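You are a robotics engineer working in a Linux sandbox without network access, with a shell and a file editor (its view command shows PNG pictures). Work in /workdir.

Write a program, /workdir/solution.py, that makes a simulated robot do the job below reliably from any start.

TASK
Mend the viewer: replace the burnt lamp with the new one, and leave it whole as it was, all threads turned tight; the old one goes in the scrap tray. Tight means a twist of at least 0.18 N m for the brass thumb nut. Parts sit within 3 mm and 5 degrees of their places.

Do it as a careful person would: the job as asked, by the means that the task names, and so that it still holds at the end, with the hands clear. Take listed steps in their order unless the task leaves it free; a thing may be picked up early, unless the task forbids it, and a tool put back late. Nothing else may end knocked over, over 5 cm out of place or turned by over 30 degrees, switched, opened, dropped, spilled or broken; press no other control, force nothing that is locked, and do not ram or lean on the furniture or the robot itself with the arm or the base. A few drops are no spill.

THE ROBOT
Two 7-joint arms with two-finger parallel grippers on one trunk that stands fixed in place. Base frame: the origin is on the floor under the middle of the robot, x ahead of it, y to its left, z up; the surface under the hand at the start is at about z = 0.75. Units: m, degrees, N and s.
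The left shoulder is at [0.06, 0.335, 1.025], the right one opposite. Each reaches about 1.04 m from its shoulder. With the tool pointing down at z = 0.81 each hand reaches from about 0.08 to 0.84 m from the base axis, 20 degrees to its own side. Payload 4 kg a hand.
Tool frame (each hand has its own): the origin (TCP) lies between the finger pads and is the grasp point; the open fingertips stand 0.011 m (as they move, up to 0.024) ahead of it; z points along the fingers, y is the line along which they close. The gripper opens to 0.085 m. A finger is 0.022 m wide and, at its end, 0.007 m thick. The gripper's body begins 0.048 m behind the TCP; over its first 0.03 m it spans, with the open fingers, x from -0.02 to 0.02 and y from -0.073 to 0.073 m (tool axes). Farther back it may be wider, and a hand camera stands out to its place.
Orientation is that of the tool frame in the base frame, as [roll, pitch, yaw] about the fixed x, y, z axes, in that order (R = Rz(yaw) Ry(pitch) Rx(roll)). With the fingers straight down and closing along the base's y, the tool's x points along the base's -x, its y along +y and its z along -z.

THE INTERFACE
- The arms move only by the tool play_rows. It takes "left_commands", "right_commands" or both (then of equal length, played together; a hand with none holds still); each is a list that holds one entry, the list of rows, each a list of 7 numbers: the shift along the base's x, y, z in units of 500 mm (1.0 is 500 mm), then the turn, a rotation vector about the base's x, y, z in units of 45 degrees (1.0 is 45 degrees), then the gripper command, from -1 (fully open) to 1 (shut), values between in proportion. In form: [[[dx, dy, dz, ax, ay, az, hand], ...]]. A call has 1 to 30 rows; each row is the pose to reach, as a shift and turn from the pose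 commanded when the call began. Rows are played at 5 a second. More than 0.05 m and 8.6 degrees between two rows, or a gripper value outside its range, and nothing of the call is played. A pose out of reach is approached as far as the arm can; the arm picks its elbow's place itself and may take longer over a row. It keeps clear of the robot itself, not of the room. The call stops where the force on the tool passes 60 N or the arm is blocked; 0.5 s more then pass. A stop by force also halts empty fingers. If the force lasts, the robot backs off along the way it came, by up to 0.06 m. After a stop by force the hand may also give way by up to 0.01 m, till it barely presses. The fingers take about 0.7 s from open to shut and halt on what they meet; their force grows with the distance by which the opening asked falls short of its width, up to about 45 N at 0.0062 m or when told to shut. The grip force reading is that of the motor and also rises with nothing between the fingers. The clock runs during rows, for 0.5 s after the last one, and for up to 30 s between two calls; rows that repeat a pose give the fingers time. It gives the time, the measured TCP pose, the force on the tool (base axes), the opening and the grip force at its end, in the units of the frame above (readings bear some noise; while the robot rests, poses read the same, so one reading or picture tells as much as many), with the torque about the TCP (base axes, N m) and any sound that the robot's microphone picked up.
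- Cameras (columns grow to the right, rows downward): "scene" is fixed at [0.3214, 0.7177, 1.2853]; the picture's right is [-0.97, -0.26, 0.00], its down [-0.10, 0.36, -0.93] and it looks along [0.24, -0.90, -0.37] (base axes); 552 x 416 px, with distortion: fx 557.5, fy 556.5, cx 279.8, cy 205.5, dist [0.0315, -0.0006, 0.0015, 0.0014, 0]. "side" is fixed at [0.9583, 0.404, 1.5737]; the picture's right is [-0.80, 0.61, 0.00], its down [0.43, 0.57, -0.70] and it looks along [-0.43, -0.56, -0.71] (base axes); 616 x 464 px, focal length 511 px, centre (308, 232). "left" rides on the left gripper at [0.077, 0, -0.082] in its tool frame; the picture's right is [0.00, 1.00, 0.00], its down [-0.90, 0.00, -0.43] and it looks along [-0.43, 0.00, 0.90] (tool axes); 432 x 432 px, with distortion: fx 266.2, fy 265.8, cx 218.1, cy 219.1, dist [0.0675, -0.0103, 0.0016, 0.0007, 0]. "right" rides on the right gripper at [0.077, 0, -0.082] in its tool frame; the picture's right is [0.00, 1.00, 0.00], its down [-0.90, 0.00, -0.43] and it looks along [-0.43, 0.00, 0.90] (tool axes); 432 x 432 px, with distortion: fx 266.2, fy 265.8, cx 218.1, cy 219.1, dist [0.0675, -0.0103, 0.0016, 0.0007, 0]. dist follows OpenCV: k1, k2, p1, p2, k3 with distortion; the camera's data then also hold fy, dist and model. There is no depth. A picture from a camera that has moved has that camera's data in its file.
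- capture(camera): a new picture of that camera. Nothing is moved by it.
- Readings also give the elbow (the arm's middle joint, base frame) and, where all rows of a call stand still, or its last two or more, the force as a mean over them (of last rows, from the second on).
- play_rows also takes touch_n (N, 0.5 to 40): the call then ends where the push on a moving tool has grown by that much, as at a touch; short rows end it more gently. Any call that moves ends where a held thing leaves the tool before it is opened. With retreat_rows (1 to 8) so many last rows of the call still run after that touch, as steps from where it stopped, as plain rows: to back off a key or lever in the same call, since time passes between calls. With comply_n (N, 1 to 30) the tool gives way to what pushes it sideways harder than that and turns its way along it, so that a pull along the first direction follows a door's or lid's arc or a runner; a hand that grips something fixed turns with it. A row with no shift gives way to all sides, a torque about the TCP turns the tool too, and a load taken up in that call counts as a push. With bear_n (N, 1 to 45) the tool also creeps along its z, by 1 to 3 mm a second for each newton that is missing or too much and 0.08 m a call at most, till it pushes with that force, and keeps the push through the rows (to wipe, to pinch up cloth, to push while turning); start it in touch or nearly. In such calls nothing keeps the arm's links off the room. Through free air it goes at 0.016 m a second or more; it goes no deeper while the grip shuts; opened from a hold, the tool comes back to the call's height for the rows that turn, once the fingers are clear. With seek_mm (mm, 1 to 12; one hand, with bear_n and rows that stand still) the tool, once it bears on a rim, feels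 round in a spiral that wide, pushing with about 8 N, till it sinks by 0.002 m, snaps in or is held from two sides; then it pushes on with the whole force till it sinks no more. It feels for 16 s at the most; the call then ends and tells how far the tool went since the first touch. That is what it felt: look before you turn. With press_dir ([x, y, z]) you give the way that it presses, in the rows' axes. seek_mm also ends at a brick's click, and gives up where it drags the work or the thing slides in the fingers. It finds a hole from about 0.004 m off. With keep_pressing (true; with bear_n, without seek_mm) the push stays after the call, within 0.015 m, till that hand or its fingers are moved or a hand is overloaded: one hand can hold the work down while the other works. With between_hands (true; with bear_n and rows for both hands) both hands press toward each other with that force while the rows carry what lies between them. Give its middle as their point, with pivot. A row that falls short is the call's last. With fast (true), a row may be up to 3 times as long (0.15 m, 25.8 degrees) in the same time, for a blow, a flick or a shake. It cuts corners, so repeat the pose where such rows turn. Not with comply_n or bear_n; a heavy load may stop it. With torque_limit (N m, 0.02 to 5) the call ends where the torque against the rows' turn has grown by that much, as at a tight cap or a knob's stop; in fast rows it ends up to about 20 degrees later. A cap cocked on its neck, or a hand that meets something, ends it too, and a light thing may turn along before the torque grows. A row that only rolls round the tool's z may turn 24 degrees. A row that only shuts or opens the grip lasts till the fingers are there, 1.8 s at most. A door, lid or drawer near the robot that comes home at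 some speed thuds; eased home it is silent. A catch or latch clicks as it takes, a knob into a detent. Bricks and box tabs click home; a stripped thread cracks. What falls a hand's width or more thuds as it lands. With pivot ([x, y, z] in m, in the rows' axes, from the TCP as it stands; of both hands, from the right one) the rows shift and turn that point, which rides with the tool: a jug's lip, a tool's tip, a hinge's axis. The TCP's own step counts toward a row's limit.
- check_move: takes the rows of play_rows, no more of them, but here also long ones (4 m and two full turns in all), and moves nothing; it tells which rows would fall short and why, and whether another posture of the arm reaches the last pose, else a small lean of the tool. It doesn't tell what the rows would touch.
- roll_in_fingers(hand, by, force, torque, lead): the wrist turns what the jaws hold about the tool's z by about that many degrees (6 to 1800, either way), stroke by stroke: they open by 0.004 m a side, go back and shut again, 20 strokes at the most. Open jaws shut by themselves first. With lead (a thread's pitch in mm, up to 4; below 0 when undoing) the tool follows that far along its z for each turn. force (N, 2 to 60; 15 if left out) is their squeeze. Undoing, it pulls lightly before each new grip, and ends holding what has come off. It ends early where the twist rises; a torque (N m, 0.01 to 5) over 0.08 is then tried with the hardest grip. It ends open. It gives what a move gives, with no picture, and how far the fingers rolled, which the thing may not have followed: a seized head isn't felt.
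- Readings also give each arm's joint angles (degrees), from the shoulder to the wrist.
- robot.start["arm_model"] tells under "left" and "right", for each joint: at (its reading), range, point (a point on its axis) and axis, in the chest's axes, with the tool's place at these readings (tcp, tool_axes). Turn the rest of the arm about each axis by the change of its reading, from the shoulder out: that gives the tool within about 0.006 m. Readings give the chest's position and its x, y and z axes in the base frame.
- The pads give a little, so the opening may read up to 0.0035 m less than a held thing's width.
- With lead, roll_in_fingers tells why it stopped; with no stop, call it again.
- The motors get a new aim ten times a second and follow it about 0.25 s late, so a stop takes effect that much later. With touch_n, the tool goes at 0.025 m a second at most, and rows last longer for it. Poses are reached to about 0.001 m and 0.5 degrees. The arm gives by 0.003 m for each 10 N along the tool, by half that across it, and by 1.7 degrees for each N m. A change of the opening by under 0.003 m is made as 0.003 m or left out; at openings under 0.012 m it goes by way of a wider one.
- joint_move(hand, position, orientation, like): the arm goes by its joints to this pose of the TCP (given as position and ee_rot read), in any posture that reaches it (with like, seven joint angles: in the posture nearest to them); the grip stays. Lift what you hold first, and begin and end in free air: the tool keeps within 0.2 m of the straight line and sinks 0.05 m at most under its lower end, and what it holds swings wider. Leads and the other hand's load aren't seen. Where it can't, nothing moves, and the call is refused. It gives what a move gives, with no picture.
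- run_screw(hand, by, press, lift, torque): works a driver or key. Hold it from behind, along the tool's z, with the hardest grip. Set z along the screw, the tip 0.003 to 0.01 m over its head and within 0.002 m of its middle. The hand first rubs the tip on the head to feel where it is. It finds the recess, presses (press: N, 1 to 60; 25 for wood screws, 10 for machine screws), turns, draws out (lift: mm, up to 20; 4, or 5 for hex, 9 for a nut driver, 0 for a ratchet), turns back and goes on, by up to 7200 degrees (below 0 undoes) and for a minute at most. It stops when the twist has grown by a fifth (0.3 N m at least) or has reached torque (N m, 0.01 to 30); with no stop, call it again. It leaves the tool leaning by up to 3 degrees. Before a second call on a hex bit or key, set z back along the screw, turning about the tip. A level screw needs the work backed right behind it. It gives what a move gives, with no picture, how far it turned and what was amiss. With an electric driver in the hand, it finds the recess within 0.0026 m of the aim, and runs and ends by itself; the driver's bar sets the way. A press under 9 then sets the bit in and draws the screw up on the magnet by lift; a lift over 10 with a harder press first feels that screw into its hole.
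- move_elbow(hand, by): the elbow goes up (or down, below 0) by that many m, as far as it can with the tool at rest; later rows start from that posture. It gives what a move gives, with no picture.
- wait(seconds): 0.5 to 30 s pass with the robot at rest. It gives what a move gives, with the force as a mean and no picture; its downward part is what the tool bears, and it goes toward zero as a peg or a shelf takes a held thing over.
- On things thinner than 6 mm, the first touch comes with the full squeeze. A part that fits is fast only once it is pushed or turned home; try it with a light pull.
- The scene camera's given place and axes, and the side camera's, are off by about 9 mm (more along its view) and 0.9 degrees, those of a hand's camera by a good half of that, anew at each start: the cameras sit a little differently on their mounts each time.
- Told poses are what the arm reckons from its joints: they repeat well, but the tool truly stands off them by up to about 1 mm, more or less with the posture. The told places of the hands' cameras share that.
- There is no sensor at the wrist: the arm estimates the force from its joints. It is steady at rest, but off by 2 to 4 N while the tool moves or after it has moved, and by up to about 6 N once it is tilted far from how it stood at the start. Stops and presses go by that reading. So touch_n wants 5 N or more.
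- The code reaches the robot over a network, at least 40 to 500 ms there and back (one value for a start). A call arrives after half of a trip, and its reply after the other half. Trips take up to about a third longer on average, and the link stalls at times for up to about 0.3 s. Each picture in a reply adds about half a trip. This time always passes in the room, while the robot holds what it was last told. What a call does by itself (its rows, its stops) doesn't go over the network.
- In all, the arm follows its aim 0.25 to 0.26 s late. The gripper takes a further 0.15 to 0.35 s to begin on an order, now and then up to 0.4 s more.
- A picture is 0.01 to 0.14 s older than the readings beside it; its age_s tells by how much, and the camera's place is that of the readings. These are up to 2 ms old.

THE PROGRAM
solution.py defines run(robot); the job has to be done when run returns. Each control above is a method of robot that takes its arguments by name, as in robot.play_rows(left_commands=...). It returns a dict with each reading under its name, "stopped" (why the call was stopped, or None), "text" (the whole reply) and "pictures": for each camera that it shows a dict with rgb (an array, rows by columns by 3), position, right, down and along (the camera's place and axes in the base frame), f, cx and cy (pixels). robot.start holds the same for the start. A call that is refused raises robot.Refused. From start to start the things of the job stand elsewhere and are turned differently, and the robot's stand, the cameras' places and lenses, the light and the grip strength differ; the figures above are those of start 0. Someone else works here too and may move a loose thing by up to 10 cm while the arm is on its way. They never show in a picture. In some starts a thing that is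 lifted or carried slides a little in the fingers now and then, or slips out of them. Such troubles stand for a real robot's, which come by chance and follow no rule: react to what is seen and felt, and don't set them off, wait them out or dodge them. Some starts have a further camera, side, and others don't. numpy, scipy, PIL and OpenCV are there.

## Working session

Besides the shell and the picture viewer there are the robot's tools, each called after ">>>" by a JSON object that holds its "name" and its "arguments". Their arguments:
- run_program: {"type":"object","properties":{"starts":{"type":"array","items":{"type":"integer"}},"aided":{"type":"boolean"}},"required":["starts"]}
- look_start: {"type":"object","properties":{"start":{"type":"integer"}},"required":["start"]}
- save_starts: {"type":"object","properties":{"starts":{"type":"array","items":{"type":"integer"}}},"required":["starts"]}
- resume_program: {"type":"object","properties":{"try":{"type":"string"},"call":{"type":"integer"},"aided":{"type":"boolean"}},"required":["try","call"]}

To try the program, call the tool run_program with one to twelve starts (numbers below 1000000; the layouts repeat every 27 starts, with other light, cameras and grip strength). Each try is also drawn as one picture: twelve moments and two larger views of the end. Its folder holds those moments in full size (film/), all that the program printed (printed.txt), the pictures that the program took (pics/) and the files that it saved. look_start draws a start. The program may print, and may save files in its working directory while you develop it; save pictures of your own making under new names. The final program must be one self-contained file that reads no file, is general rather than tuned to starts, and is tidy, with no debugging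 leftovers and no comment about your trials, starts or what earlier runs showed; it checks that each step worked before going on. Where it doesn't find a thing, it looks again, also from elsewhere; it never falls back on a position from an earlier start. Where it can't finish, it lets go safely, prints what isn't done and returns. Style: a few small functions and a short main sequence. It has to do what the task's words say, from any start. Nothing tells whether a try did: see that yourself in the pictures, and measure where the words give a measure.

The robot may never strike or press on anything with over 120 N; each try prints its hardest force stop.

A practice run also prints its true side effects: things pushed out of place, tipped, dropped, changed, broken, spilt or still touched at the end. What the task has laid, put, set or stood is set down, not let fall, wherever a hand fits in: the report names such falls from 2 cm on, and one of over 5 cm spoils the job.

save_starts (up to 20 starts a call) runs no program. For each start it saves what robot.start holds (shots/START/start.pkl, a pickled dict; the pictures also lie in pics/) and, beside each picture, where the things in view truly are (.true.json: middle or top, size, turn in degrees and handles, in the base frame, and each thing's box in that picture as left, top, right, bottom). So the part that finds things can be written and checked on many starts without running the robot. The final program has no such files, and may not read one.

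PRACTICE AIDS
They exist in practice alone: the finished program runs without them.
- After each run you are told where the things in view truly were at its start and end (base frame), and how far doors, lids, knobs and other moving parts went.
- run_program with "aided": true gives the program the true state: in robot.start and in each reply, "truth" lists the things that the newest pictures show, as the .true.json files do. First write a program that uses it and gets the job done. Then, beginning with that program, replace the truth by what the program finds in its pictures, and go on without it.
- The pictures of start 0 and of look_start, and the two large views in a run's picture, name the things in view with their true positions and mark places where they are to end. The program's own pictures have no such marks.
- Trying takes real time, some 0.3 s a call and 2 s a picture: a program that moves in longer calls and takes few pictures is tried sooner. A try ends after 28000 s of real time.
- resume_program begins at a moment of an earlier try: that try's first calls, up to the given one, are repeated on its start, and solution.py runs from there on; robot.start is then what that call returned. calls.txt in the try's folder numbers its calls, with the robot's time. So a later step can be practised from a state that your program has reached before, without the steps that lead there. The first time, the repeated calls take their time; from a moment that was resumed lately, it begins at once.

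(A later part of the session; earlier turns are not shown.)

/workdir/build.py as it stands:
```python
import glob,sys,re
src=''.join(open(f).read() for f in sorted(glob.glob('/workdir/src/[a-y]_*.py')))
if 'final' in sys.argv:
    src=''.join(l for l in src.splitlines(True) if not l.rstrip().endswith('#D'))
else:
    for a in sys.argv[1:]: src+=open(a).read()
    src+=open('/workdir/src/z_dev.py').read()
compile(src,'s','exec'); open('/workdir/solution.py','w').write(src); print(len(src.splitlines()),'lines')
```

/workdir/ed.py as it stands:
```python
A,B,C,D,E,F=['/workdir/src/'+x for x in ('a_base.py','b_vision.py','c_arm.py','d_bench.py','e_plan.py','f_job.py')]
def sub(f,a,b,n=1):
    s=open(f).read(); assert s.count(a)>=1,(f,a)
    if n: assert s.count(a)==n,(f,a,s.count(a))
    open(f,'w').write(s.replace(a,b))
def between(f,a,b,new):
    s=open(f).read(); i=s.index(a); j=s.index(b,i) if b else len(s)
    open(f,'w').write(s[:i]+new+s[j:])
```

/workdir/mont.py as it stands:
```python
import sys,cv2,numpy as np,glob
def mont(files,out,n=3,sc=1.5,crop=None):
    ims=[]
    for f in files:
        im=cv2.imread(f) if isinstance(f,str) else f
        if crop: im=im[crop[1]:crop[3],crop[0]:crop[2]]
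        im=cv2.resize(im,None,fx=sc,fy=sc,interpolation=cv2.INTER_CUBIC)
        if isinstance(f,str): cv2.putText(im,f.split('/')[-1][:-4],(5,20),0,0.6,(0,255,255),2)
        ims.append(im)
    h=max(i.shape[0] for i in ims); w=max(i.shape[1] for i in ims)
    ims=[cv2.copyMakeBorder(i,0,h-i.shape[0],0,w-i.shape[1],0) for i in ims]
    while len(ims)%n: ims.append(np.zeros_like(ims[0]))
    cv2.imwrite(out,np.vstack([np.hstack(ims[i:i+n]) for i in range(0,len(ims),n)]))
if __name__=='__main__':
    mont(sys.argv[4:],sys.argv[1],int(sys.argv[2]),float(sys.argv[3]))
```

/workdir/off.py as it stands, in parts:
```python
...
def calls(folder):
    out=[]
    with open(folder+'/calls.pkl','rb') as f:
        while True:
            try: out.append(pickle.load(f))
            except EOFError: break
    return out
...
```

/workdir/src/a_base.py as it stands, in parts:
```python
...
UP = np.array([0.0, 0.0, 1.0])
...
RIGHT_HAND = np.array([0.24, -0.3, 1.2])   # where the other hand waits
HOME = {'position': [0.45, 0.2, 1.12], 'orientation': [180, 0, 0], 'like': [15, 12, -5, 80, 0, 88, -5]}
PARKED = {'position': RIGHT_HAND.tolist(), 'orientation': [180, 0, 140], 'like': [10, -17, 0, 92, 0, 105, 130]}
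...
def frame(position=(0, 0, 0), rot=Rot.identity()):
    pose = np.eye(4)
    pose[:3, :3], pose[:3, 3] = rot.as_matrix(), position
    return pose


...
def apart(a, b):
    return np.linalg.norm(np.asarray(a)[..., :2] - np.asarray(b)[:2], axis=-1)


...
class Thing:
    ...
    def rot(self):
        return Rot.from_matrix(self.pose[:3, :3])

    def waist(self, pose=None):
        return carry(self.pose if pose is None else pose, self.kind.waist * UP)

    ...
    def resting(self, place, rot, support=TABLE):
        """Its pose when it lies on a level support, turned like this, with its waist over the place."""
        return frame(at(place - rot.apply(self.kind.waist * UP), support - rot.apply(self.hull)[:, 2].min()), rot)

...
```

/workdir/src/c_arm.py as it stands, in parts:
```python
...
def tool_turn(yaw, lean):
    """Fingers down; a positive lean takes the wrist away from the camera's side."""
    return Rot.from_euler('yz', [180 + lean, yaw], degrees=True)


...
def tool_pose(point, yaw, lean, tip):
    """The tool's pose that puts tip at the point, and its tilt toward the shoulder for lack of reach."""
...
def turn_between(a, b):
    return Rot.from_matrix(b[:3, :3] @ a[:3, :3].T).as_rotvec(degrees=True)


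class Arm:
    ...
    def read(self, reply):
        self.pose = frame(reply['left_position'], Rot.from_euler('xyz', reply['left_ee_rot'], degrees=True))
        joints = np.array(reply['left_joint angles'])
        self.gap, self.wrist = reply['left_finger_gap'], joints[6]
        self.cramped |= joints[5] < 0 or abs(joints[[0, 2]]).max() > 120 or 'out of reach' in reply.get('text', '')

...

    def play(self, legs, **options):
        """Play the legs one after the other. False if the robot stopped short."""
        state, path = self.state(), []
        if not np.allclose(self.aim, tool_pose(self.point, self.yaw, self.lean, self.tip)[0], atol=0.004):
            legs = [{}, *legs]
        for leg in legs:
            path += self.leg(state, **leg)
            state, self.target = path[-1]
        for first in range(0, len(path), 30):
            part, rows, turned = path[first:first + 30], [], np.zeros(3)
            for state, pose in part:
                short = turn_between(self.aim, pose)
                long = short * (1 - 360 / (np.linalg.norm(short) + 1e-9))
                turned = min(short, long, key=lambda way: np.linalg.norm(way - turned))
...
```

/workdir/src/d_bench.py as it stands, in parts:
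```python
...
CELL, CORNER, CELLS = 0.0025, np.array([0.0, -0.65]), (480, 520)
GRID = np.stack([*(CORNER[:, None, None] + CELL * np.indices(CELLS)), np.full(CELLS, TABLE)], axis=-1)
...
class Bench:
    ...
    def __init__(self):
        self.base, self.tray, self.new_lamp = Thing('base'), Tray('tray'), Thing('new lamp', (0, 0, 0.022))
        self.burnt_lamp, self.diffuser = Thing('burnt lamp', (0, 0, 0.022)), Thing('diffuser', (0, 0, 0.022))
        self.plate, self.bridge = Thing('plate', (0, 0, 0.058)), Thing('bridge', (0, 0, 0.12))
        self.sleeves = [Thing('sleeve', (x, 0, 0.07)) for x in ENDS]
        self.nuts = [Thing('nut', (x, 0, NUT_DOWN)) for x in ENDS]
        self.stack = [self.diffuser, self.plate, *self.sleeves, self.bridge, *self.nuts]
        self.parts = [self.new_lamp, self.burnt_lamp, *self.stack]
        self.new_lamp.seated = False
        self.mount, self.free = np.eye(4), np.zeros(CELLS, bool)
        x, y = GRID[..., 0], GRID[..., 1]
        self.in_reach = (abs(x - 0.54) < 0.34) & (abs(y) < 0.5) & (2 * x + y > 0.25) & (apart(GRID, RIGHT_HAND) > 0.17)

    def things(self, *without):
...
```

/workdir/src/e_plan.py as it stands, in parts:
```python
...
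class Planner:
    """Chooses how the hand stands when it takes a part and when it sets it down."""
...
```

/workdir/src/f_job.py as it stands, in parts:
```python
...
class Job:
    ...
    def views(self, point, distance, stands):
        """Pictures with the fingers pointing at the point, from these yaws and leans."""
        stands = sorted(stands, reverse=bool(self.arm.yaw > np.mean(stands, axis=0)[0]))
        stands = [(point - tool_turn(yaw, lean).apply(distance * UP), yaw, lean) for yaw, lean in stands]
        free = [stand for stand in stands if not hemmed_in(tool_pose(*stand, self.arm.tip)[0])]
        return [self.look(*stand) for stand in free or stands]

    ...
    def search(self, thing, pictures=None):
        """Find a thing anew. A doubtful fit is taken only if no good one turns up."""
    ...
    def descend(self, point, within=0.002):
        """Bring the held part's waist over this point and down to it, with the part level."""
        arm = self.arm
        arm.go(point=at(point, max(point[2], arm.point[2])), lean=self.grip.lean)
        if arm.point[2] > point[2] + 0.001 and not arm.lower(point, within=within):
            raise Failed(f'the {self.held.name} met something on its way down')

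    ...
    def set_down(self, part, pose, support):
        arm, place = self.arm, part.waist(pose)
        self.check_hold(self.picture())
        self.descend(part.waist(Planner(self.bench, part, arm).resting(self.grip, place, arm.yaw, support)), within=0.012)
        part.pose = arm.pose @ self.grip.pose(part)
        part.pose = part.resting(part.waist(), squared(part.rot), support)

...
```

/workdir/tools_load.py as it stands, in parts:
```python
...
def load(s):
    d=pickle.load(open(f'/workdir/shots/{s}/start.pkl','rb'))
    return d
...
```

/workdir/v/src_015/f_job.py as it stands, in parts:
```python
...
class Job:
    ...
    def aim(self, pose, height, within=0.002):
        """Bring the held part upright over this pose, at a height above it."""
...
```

```bash
cd /workdir && cat > t37.py <<'E'
from off import *
import pickle,glob
for d in sorted(glob.glob('runs/02[1-5]_*')):
    try: f=open(d+'/calls.pkl','rb')
    except: continue
    n=0
    while True:
        try: name,kw,r=pickle.load(f)
        except EOFError: break
        if name=='capture':
            n+=1
            if n==16:
                free=np.unpackbits(r['state']['free']).reshape(CELLS).astype(bool); P=GRID[free]
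                print(d[-3:],'%.2f'%P[:,1].min(),'%.2f'%P[:,0].min(),end=' | '); break
E
python3 t37.py; echo; python3 - <<'E'
import glob,re
for d in sorted(glob.glob('/workdir/runs/*_start*')):
    try: L=open(d+'/log.txt').read().split('\n')
    except: continue
    for i,l in enumerate(L):
        if 'slipped out' in l and not any('INJECT' in x for x in L[max(0,i-3):i]):
            step=[x for x in L[:i] if x.startswith('==')][-1:]
            m=[x for x in L[:i] if x.startswith('  m')][-1]
            nxt=[x for x in L[i:] if x.startswith('FIT close') and float(re.search(r' (\d\.\d\d) \[',x).group(1))>0.35][:1]
            print(d[-12:],step,re.search(r'\[.*?\]',m).group(0),nxt and re.sub(r' +',' ',nxt[0])[10:62])
E
```

```text
124 -0.54 0.20 | 125 -0.48 0.25 | 126 -0.48 0.35 | 128 -0.48 0.24 | 129 -0.49 0.24 | 130 -0.54 0.30 | 131 -0.54 0.25 | 132 -0.48 0.24 | 133 -0.54 0.20 | 134 -0.54 0.20 | 124 -0.54 0.20 | 132 -0.48 0.24 | 135 -0.54 0.25 | 136 -0.49 0.30 | 137 -0.49 0.24 | 138 -0.48 0.20 | 139 -0.54 0.25 | 140 -0.54 0.20 | 141 -0.49 0.20 | 142 -0.49 0.20 | 138 -0.49 0.20 | 143 -0.49 0.20 | 144 -0.48 0.25 | 145 -0.54 0.20 | 146 -0.49 0.25 | 147 -0.49 0.25 | 148 -0.59 0.24 | 149 -0.48 0.25 | 150 -0.48 0.25 | 158 -0.54 0.25 | 146 -0.49 0.25 | 148 -0.59 0.24 | 150 -0.48 0.25 | 159 -0.48 0.24 | 160 -0.54 0.20 | 161 -0.54 0.20 | 162 -0.54 0.25 | 163 -0.48 0.29 | 164 -0.49 0.24 | 165 -0.48 0.20 | 
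/013_start27 ['== plate into its place'] [0.42 0.   1.08] base 0.86 [ 0.4835 -0.0103 0.75 ] tilt 0.0 moved [0.
/013_start53 ['== plate into its place'] [0.42 0.22 1.08] base 0.68 [ 0.5975 -0.0589 0.75 ] tilt 0.0 moved [0.
/014_start57 ['== bridge aside'] [0.5607 0.024  0.959 ] bridge 0.74 [0.5607 0.024 0.87 ] tilt 0.0 moved [ 0.
/014_start61 ['== burnt lamp into the tray'] [0.5522 0.0667 0.893 ] burnt lamp 0.39 [0.5179 0.0329 0.765 ] tilt 90.0 mov
/014_start63 ['== plate aside'] [0.6271 0.1278 0.92  ] plate 0.73 [0.6271 0.1278 0.808 ] tilt 0.0 moved [ 0
/014_start64 ['== nut into its place'] [0.5125 0.0029 0.931 ] nut 0.77 [ 0.5251 -0.1208 0.765 ] tilt 180.0 moved [
/015_start73 ['== nut aside'] [ 0.48   -0.185   0.8119] nut 0.80 [ 0.5278 -0.1655 0.765 ] tilt 180.0 moved [
/015_start73 ['== plate into its place'] [ 0.4733 -0.0833  0.928 ] plate 0.69 [0.5262 0.1376 0.75 ] tilt 0.0 moved [0. 
017_start101 ['== bridge aside'] [ 0.405  -0.01    0.7924] bridge 0.75 [ 0.4275 -0.0189 0.75 ] tilt 0.0 moved [
017_start101 ['== bridge aside'] [ 0.405  -0.01    0.7924] bridge 0.75 [ 0.4275 -0.0189 0.75 ] tilt 0.0 moved [
017_start101 ['== diffuser aside'] [0.6615 0.3186 0.8015] diffuser 0.84 [0.674 0.3414 0.777 ] tilt 90.0 moved 
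017_start101 ['== diffuser aside'] [0.6615 0.3186 0.8015] diffuser 0.84 [0.674 0.3414 0.777 ] tilt 90.0 moved 
/018_start74 ['== plate aside'] [0.6376 0.0671 0.92  ] plate 0.68 [0.6376 0.0671 0.808 ] tilt 0.0 moved [-0
019_start111 ['== plate into its place'] [0.5085 0.0973 0.928 ] plate 0.68 [0.5429 0.2428 0.75 ] tilt 0.0 moved [0. 
019_start113 ['== nut aside'] [0.675  0.265  0.7873] nut 0.82 [0.6505 0.3125 0.765 ] tilt 180.0 moved [0.
019_start116 ['== new lamp into its place'] [0.7039 0.0894 0.893 ] new lamp 0.75 [0.516 0.1023 0.75 ] tilt 0.0 moved [0
020_start113 ['== bridge aside'] [ 0.6708 -0.0257  0.959 ] bridge 0.68 [ 0.6708 -0.0257 0.87 ] tilt 0.0 moved [
020_start113 ['== plate aside'] [ 0.6708 -0.0257  0.92  ] plate 0.69 [ 0.6708 -0.0257 0.808 ] tilt 0.0 moved [
020_start113 ['== plate into its place'] [ 0.6708 -0.0257  0.902 ] plate 0.72 [ 0.6708 -0.0257 0.808 ] tilt 0.0 moved [
020_start113 ['== bridge into its place'] [0.6698 0.0644 0.967 ] bridge 0.75 [0.663 0.202 0.75 ] tilt 0.0 moved [0. 0
020_start114 ['== plate aside'] [0.5828 0.1502 0.92  ] plate 0.66 [0.5828 0.1502 0.808 ] tilt 0.0 moved [-0
020_start123 ['== sleeve aside'] [0.6744 0.1415 0.945 ] sleeve 0.69 [0.6744 0.1415 0.82 ] tilt 0.0 moved [ 1
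020_start123 ['== sleeve into its place'] [0.6004 0.2603 0.953 ] sleeve 0.76 [0.5549 0.3707 0.75 ] tilt 0.0 moved [0.
020_start123 ['== bridge into its place'] [0.5024 0.2234 0.833 ] bridge 0.75 [0.5023 0.2232 0.75 ] tilt 0.0 moved [0.
021_start126 ['== nut aside'] [0.5294 0.1357 0.923 ] nut 0.78 [0.5294 0.1357 0.889 ] tilt 0.0 moved [-0.2
021_start129 ['== plate aside'] [0.6967 0.1163 0.92  ] plate 0.68 [0.6967 0.1163 0.808 ] tilt 0.0 moved [-0
021_start132 ['== nut into its place'] [ 0.4638 -0.0026  0.782 ] nut 0.85 [0.4526 0.0056 0.75 ] tilt 0.0 moved [0. 0.
023_start124 ['== bridge aside'] [ 0.39  -0.065  0.818] bridge 0.79 [0.4097 0.0042 0.75 ] tilt 0.0 moved [0.
023_start132 ['== nut into its place'] [0.7227 0.0798 0.931 ] nut 0.84 [0.4924 0.1527 0.75 ] tilt 0.0 moved [0. 0.
023_start132 ['== nut into its place'] [0.7227 0.0798 0.9354] nut 0.84 [0.5653 0.1286 0.75 ] tilt 0.0 moved [0. 0.
023_start135 ['== bridge into its place'] [ 0.3936 -0.0275  0.967 ] bridge 0.61 [0.5336 0.0986 0.768 ] tilt 90.8 moved [
024_start144 ['== plate aside'] [0.6271 0.1288 0.92  ] plate 0.68 [0.6271 0.1288 0.808 ] tilt 0.0 moved [ 0
024_start144 ['== bridge into its place'] [0.5455 0.1669 0.967 ] bridge 0.75 [0.498 0.1003 0.75 ] tilt 0.0 moved [0. 
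025_start163 ['== plate aside'] [ 0.495 -0.05   0.779] plate 0.67 [0.5624 0.194 0.7599] tilt 6.1 moved [-0.
025_start163 ['== new lamp into its place'] [0.7275 0.1457 0.8659] new lamp 0.64 [0.5543 0.1222 0.75 ] tilt 0.0 moved [
025_start164 ['== plate into its place'] [0.5611 0.0702 0.928 ] plate 0.64 [0.4925 0.0201 0.75 ] tilt 0.0 moved [0. 
```

```bash
cd /workdir && python3 - <<'E'
from ed import *
sub(A,"""HOME = {""","""RIGHT_EDGE = -0.41                         # the left hand stays this side of the wall
HOME = {""")
sub(D,"""        self.in_reach = (abs(x - 0.54) < 0.34) & (abs(y) < 0.5) & (2 * x + y > 0.25) & (apart(GRID, RIGHT_HAND) > 0.17)
""","""        self.in_reach = (abs(x - 0.54) < 0.34) & (RIGHT_EDGE < y) & (y < 0.5) & (2 * x + y > 0.25)
        self.in_reach &= apart(GRID, RIGHT_HAND) > 0.17
""")
sub(F,"""        stands = [(point - tool_turn(yaw, lean).apply(distance * UP), yaw, lean) for yaw, lean in stands]
""","""        stands = [(np.maximum(point - tool_turn(*stand).apply(distance * UP), (0, RIGHT_EDGE, 0)), *stand) for stand in stands]
""")
sub(C,"""    def play(self, legs, **options):
        \"\"\"Play the legs one after the other. False if the robot stopped short.\"\"\"
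        state, path = self.state(), []
        if not np.allclose(self.aim, tool_pose(self.point, self.yaw, self.lean, self.tip)[0], atol=0.004):
            legs = [{}, *legs]
""","""    def rejoin(self):
        \"\"\"The steps from the commanded pose to the one that the state stands for; they differ after a stop.\"\"\"
        turn = turn_between(self.aim, tool_pose(self.point, self.yaw, self.lean, self.tip)[0])
        count, start = int(np.linalg.norm(turn) / 5 + 0.95), Rot.from_matrix(self.aim[:3, :3])
        rots = [Rot.from_rotvec(turn * (k + 1) / count, degrees=True) * start for k in range(count)]
        return [(self.state(), frame(self.point - rot.apply(self.tip), rot)) for rot in rots]

    def play(self, legs, **options):
        \"\"\"Play the legs one after the other. False if the robot stopped short.\"\"\"
        state, path = self.state(), self.rejoin()
""")
sub(F,"""        self.descend(part.waist(Planner(self.bench, part, arm).resting(self.grip, place, arm.yaw, support)), within=0.012)
""","""        point = part.waist(Planner(self.bench, part, arm).resting(self.grip, place, arm.yaw, support))
        self.descend(point, within=0.012 if len(arm.snags) < 3 else 0.04)    # it may have swung round in the fingers
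""")
E
python3 build.py drop.py; grep -n -E "INJECT|mishap|^==" runs/025_start163/log.txt | cut -c1-110 | sed -n '1,60p' | tr '\n' ';' | sed 's/  */ /g'
```

```text
1579 lines
39:== nut aside;99:== nut aside;159:== bridge aside;182:== sleeve aside;204:== sleeve aside;226:== plate aside;238:!! mishap the part slipped out of the fingers;269:== bridge aside;291:== sleeve aside;300:!! mishap the fingers missed the sleeve;324:== bridge aside;341:!! mishap the bridge met something on its way down;353:!! mishap the bridge is not where it should be;365:== bridge aside;387:== sleeve aside;431:== plate aside;436:!! mishap the plate is not where it should be;512:== bridge aside;534:== diffuser aside;558:== burnt lamp into the tray;587:== new lamp into its place;599:!! mishap the part slipped out of the fingers;622:== new lamp into its place;660:== diffuser into its place;699:== plate into its place;739:== sleeve into its place;776:== sleeve into its place;813:== bridge into its place;837:!! mishap the bridge met something on its way down;844:!! mishap the bridge met something on its way down;857:== bridge into its place;894:== nut into its place;904:INJECT nut [0.5852, 0.1162, 0.8776] 0.0;906:!! mishap the part slipped out of the fingers;929:== nut into its place;989:== nut into its place;1000:INJECT nut [0.7287, 0.2604, 0.9344] 0.0;1002:!! mishap the part slipped out of the fingers;1027:== nut aside;1050:== nut into its place;1111:== nut tight;1149:== nut tight;
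```

```bash
cd /workdir && sed -n '813,858p;324,354p' runs/025_start163/log.txt | grep -v "^  pic\|^plan" | sed 's/  */ /g' | cut -c1-170
```

```text
== bridge aside
 m t628.0 [0.5549 0.3413 0.856 ] y120 l0.0 e0.0 err [0.5 0.4 0.4] r[-0.2 -0.1 0.1] F[-0.1 -1.2 -3.2] gap 0.0853 
FIT confirm bridge 0.52 [0.5552 0.3413 0.75 ] tilt 0.0 moved [ 0.3 -0. 0. ] err [0.2 0.3 0. ] tilt 0 dyaw 0.1
 m t630.3 [0.5552 0.3413 0.856 ] y120 l0.0 e0.0 err [ 0.1 0.2 -0. ] r[-0.1 -0.1 0.2] F[-1.2 -1.4 -3.8] gap 0.0481 
 m t633.6 [0.5552 0.3413 0.796 ] y120 l0.0 e0.0 err [0.1 0.2 0.2] r[-0.1 0.1 0.2] F[-0.6 0. -3.4] gap 0.0481 {'touch_n': 10} 
 m t635.5 [0.5552 0.3413 0.796 ] y120 l0.0 e0.0 err [0.1 0.2 0.2] r[-0.1 -0.1 0.2] F[ 0.5 -0.5 -2.9] gap 0.0341 
 m t642.3 [0.5552 0.3413 0.838 ] y120 l0.0 e0.0 err [ 0.1 -0.8 -0.4] r[-0. 0. 0.2] F[ 0. 0. -8.3] gap 0.0341 
 m t643.9 [0.54 0.355 0.818] y90 l-0.0 e0.0 err [-0.2 0.2 -0.2] r[ 0. -0.1 0.1] F[-0.7 -2.7 -6. ] gap 0.0341 
hold bridge 132 zero 0.90 best 0.90 [0. 0.]
FIT held bridge 0.00 [0.5399 0.3552 0.7718] tilt 0.1 moved [0. 0. 0.] err [-0.2 1.2 0.8] tilt 0 dyaw 0.1
 m t646.3 [0.54 0.355 0.818] y90 l-0.0 e0.0 err [-0.2 -0.2 -0.3] r[-0. -0. 0.1] F[-0.7 -2.7 -6.1] gap 0.0341 
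 m t648.1 [0.54 0.355 0.796] y90 l-0.0 e0.0 err [ 0.5 -0.7 12.1] r[-0. -0. 0.1] F[-0.6 -1.8 -4.3] gap 0.0341 {'touch_n': 10} stopped in row 5 (left hand): the force on th
!! mishap the bridge met something on its way down
 m t653.1 [0.5405 0.3543 0.818 ] y90 l-0.0 e0.0 err [-0.5 0.7 -0.3] r[-0. 0. 0.1] F[-0.5 0.3 -5.5] gap 0.0341 
 m t656.9 [0.54 0.385 0.818] y210 l-0.0 e0.0 err [-1.1 1. -0.5] r[-0.1 0. -0.1] F[-1.2 0.8 -6.9] gap 0.0341 
hold bridge 132 zero 0.81 best 0.81 [0. 0.]
FIT held bridge 0.00 [0.5389 0.3859 0.7715] tilt 0.1 moved [0. 0. 0.] err [-1.1 -1.1 -0.5] tilt 0 dyaw -0.1
 m t658.5 [0.54 0.385 0.818] y210 l-0.0 e0.0 err [-0.9 1. -0.4] r[-0.1 -0. -0.3] F[-1. -0.4 -6.6] gap 0.0341 
 m t660.3 [0.54 0.385 0.796] y210 l-0.0 e0.0 err [-0.8 -0.4 11.8] r[ 0.1 0.2 -0.3] F[-0.3 -1.1 -5.5] gap 0.0341 {'touch_n': 10} stopped in row 5 (left hand): the force on
 m t662.0 [0.5392 0.3846 0.8078] y210 l-0.0 e0.0 err [0.2 1.6 0.5] r[-0.2 -0.4 0.1] F[-1.3 -1.8 -2.3] gap 0.0484 
 m t663.3 [0.5392 0.3846 0.856 ] y210 l-0.0 e0.0 err [-0.3 0.9 0.3] r[-0.2 -0.5 0.1] F[-0.9 -2.2 -3.8] gap 0.0853 
FIT confirm bridge 0.30 [0.5414 0.3836 0.75 ] tilt 0.0 moved [ 2.2 -1. 0. ] err [-5.6 -3.4 -9. ] tilt 11 dyaw 0.9
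!! mishap the bridge is not where it should be
 m t666.4 [0.5392 0.3846 1.08 ] y183 l12.0 e0.0 err [-0. 1.3 -0.3] r[-0.4 -0. 0.2] F[-1.7 -1.5 -4.4] gap 0.0853 
== bridge into its place
 m t1283.9 [0.6179 0.3076 0.856 ] y89 l0.0 e0.0 err [ 0.2 0.4 -0. ] r[-0.2 -0.2 0.2] F[-0.9 -0.2 -4.4] gap 0.0848 
FIT confirm bridge 0.74 [0.618 0.3073 0.75 ] tilt 0.0 moved [ 0.1 -0.3 0. ] err [-0. 0.3 0. ] tilt 0 dyaw 0.3
 m t1286.1 [0.618 0.3073 0.856 ] y89 l0.0 e0.0 err [ 0.1 0.8 -0.1] r[-0.2 -0.2 0.1] F[-1.8 0.3 -3. ] gap 0.0481 
 m t1289.3 [0.618 0.3073 0.796 ] y89 l0.0 e0.0 err [ 0.2 0.5 -0.3] r[-0.2 -0.2 0.1] F[-1. -0.2 -3.2] gap 0.0481 {'touch_n': 10} 
 m t1291.3 [0.618 0.3073 0.796 ] y89 l0.0 e0.0 err [ 0.1 0.5 -0.1] r[-0.2 -0.2 0.1] F[-2.1 -1. -2.9] gap 0.0341 
 m t1293.1 [0.618 0.3073 0.818 ] y89 l0.0 e0.0 err [1.2 0.2 2.1] r[-0.2 -0.3 0.1] F[-0.1 -1.6 -2.5] gap 0.0341 
 m t1298.8 [0.6382 0.1336 0.967 ] y258 l-0.0 e0.0 err [-0.2 -0.2 -0.7] r[ 0.3 -0.1 -0.3] F[-0.7 0.4 -6.4] gap 0.0341 
hold bridge 119 zero 0.26 best 0.33 [14.5 -2. ]
FIT held bridge 0.00 [0.6385 0.1353 0.9058] tilt 2.3 moved [ 0.4 1.6 -14.5] err [-0.8 -0.9 7.8] tilt 0 dyaw -1.1
FIT confirm base 0.67 [0.728 0.1463 0.75 ] tilt 0.0 moved [0.5 0.6 0. ] err [ 0. 1.3 -0.5] tilt 0 dyaw 0.4
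 m t1301.5 [0.7275 0.1457 0.9596] y258 l-2.0 e3.5 err [ 0.1 -0. -0. ] r[-0.2 -0. 0.1] F[-1.9 -0.6 -5. ] gap 0.0341 
 m t1302.5 [0.7275 0.1457 0.9596] y258 l-2.0 e3.5 err [ 0.2 0.3 -0.1] r[-0.1 -0.1 0.2] F[-1.7 -0.6 -5.8] gap 0.0341 
 m t1303.9 [0.7275 0.1457 0.947 ] y258 l-2.0 e2.7 err [-0. -0. 1.] r[ 0.3 -0.1 0.3] F[-3.6 -0.5 -3.8] gap 0.0341 {'touch_n': 10} 
hold bridge 119 zero 0.34 best 0.34 [0. 0.]
FIT held bridge 0.00 [0.7288 0.1445 0.9166] tilt 3.4 moved [-1. -0.9 14.5] err [-1.4 -0.2 23.5] tilt 4 dyaw -0.6
 m t1305.6 [0.7275 0.1457 0.9615] y258 l-0.0 e3.0 err [1. 0.8 0.6] r[-0. -0.1 -0. ] F[ 0.2 -0.6 -5.1] gap 0.0341 
 m t1307.1 [0.7275 0.1457 0.941 ] y258 l-0.0 e1.7 err [-0.5 0.1 19.5] r[ 0.1 -0.6 0.1] F[-1.1 -1. -6.2] gap 0.0341 {'touch_n': 10} stopped in row 4 (left hand): the force
!! mishap the bridge met something on its way down
 m t1317.5 [0.555 0.235 0.818] y210 l-0.0 e0.0 err [ 0.1 -0. 1.8] r[-0. 0.2 -0.2] F[-2.8 -1.6 0.5] gap 0.0341 
hold bridge 119 zero 0.33 best 0.39 [11. -2.]
FIT held bridge 0.00 [0.5562 0.2357 0.7628] tilt 1.8 moved [ 1.3 0.7 -11. ] err [-0.6 -0.8 12.8] tilt 0 dyaw -0.2
 m t1319.1 [0.555 0.235 0.807] y210 l-2.0 e0.0 err [0.8 0.3 1.7] r[ 0.3 -0.1 -0.1] F[-0.3 0.5 0.8] gap 0.0341 
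 m t1320.5 [0.555 0.235 0.796] y210 l-2.0 e0.0 err [ 0.6 0.4 12.7] r[ 0.2 0.1 -0.1] F[-0.4 -0.2 -6.5] gap 0.0341 {'touch_n': 10} stopped in row 3 (left hand): the force o
!! mishap the bridge met something on its way down
 m t1327.7 [0.5556 0.2354 0.8181] y210 l-2.0 e0.0 err [-0.3 0.2 -0.4] r[-0.3 0.1 0. ] F[-0.8 -2. -6. ] gap 0.0341 
 m t1330.2 [0.54 0.25 0.818] y150 l-2.0 e0.0 err [-1. 0.1 -0.5] r[-0. 0.4 0. ] F[ 0.1 -3. -5.7] gap 0.0341 
hold bridge 119 zero 0.28 best 0.41 [12.5 -4. ]
FIT held bridge 0.00 [0.5399 0.2493 0.77 ] tilt 1.7 moved [ 1.3 -0.8 -1.5] err [-1.8 0.8 11. ] tilt 0 dyaw 0.0
 m t1331.7 [0.54 0.25 0.8165] y150 l-4.0 e0.0 err [-0.2 0.4 -0.2] r[-0. 0.1 0.1] F[-1. -1. -6.9] gap 0.0341 
 m t1333.6 [0.54 0.25 0.796] y150 l-4.0 e0.0 err [ 0.5 -0.1 11.8] r[-0.2 -0.1 0.1] F[-1.1 0.5 -3.4] gap 0.0341 {'touch_n': 10} stopped in row 5 (left hand): the force on 
 m t1335.1 [0.5406 0.2498 0.8078] y150 l-4.0 e0.0 err [-0.7 -0.2 -0.6] r[0.1 0.3 0. ] F[ 0.5 -0.8 -2.5] gap 0.0484 
 m t1336.5 [0.5406 0.2498 0.856 ] y150 l-4.0 e0.0 err [-0.8 0.2 -0.5] r[ 0.1 0.2 -0. ] F[-1.1 -1. -4.1] gap 0.0853 
FIT confirm bridge 0.75 [0.5421 0.2495 0.75 ] tilt 0.0 moved [ 1.5 -0.3 0. ] err [0.1 0.5 0. ] tilt 0 dyaw 0.3
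== bridge into its place
```

```bash
cd /workdir && python3 build.py final && awk 'length>120{print FILENAME":"FNR": "length}' solution.py | wc -l; for f in src/[a-f]_*.py; do awk -v f=$f 'length>120 && !/#D$/{print f":"FNR": "$0}' $f; done; python3 - <<'E'
import ast,re
s=open('/workdir/solution.py').read(); t=ast.parse(s)
names=set()
for n in ast.walk(t):
    if isinstance(n,(ast.FunctionDef,ast.ClassDef)): names.add(n.name)
    if isinstance(n,ast.Name) and isinstance(n.ctx,ast.Store): names.add(n.id)
    if isinstance(n,ast.Attribute) and isinstance(n.ctx,ast.Store): names.add(n.attr)
    if isinstance(n,ast.alias): names.add(n.asname or n.name)
print('once:',[n for n in names if len(re.findall(r'\b'+re.escape(n)+r'\b',s))<2])
for f in ast.walk(t):
    if isinstance(f,ast.FunctionDef):
        st={n.id for n in ast.walk(f) if isinstance(n,ast.Name) and isinstance(n.ctx,ast.Store)}|{a.arg for a in f.args.args}
        ld={n.id for n in ast.walk(f) if isinstance(n,ast.Name) and isinstance(n.ctx,ast.Load)}
        u=st-ld-{'_','self'}
        if u: print(f.name,u)
        if f.end_lineno-f.lineno>24: print('long',f.name,f.end_lineno-f.lineno+1)
E
```

```text
1500 lines
29
src/a_base.py:146:         return [(None if lying and self.wall != self.colour else self.colour, np.vstack([inner + self.low * UP, inner + self.high * UP])),
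src/a_base.py:170:     'plate': Kind([Solid('pale', 0, 0.012, 0.085, 0.025, holes=bored(0.016, 0, 0.012) + bored(0.005, 0, 0.012, xs=ENDS))],
src/a_base.py:209:         points += [outline + z * UP for z in np.linspace(solid.low, solid.high, 2 + int((solid.high - solid.low) / 0.03))]
src/b_vision.py:173:     disc = np.vstack([share * thing.solids[0].a * around(np.arange(16) * np.pi / 8) for share in (0.1, 0.35, 0.55, 0.72)])
src/b_vision.py:178:             spreads.append(max(np.ptp(np.percentile(sample(tone, picture.project(points)), (10, 90))) for tone in picture.tones))
src/c_arm.py:80:         count = 1 + int(max(np.linalg.norm(end['point'] - start['point']) / step, abs(end['yaw'] - start['yaw']) / turn) - 1e-6)
src/c_arm.py:82:             states = [{key: start[key] + (end[key] - start[key]) * k / count for key in start} for k in range(count + 1)]
src/d_bench.py:28:             corners = carry(thing.pose, np.vstack([solid.corners + solid.middle + z * UP for z in (solid.low, solid.high)]))
src/d_bench.py:56:         return [thing for thing in (self.base, self.tray, *self.parts) if thing.pose is not None and thing not in without]
src/d_bench.py:76:         return [other for other in self.parts if other is not part and not other.seated and near[cells(other.body())].any()]
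src/d_bench.py:136:             strength = np.maximum(strength, ndimage.gaussian_filter(patch, 0.6 * size) - ndimage.gaussian_filter(patch, 1.6 * size))
src/d_bench.py:159:             supports = {TABLE} if thing.seat is None else {TABLE, round(place[2], 3), round(max(TABLE, float(heights[cells(place)])), 3)}
src/d_bench.py:168:             low, rots = part.body()[:, 2].min(), [Rot.from_rotvec(angle * axis) * part.rot for axis in around(np.arange(8) * np.pi / 4)]
src/d_bench.py:169:             poses = [part.resting(part.waist(), rot, support) for rot in [part.rot, *rots] for support in {TABLE, round(low, 3)}]
src/e_plan.py:58:     square = closing * (1, 1, 0) if part.round and abs(closing[2]) < 0.7 else closing * (abs(closing) == abs(closing).max())
src/e_plan.py:115:         return sum(np.linalg.norm(carry(pose - snag, hand_hull(0.0)[::20]), axis=1).max() < 0.08 for snag in self.arm.snags)
src/e_plan.py:122:         lifted = at(point, TABLE + POST_TOP + self.part.kind.waist) if self.part.seat[0, 3] or not self.part.round else point
src/e_plan.py:171:             ways = [(0, seat, as_before)] + [(2 * (part.name != 'nut'), seat, yaw) for yaw in yaws_at(seat[:3, 3]) if part.round]
src/e_plan.py:179:         spots = spots[(abs(apart(spots, SHOULDER) - 0.51) < 0.17) & (apart(spots, RIGHT_HAND) > 0.23) & (low[cells(spots)] > 0.03)]
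src/e_plan.py:183:             costs = (100 * np.maximum(0, 0.055 - low[under].min(axis=1)) + 30 * np.maximum(0, 0.09 - tall[under].min(axis=1))
src/e_plan.py:191:                     cost += min(20, *(self.cost(point + 0.004 * UP, wound(heading(pose[:3, 2]) + side, point), lean, grip._replace(tip=PAD))
src/e_plan.py:199:         for way, off in product(around(np.radians(np.arange(0, 360, 15))), np.array([0, 0.8, -0.8]) * self.part.solids[0].a):
src/e_plan.py:209:                     cost = 2 * self.snags(tool_pose(end, yaw, lean, FINGERTIP)[0]) + abs(lean) / 25 + 20 * start[2] + 2 * bool(off)
src/f_job.py:29:         path = [(arm.state(), arm.aim)] + arm.leg(arm.state(), 0.02 if self.held else 0.03, point=point, yaw=yaw, lean=lean, opening=opening)
src/f_job.py:50:             point = min((point + spin(yaw).apply((0.03, y, 0)) for y in (-0.085, 0.085)), key=lambda spot: apart(spot, SHOULDER))
src/f_job.py:56:         points = sorted((at(place, 1.08) for place in places), key=lambda point: point[1], reverse=bool(self.arm.point[1] > 0))
src/f_job.py:65:         stands = [(np.maximum(point - tool_turn(*stand).apply(distance * UP), (0, RIGHT_EDGE, 0)), *stand) for stand in stands]
src/f_job.py:108:             if not x and thing.seat is not None and last is not None and apart(last[:3, 3], bench.seat_of(thing)[:3, 3]) < 0.01:
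src/f_job.py:472:         print(f'Stopped, because {why}. Not done:', ', '.join(f'{part.name} {goal}' for part, goal in job.bench.steps_left()))
once: []
long refine 33
long play 27
patches {'group'}
```

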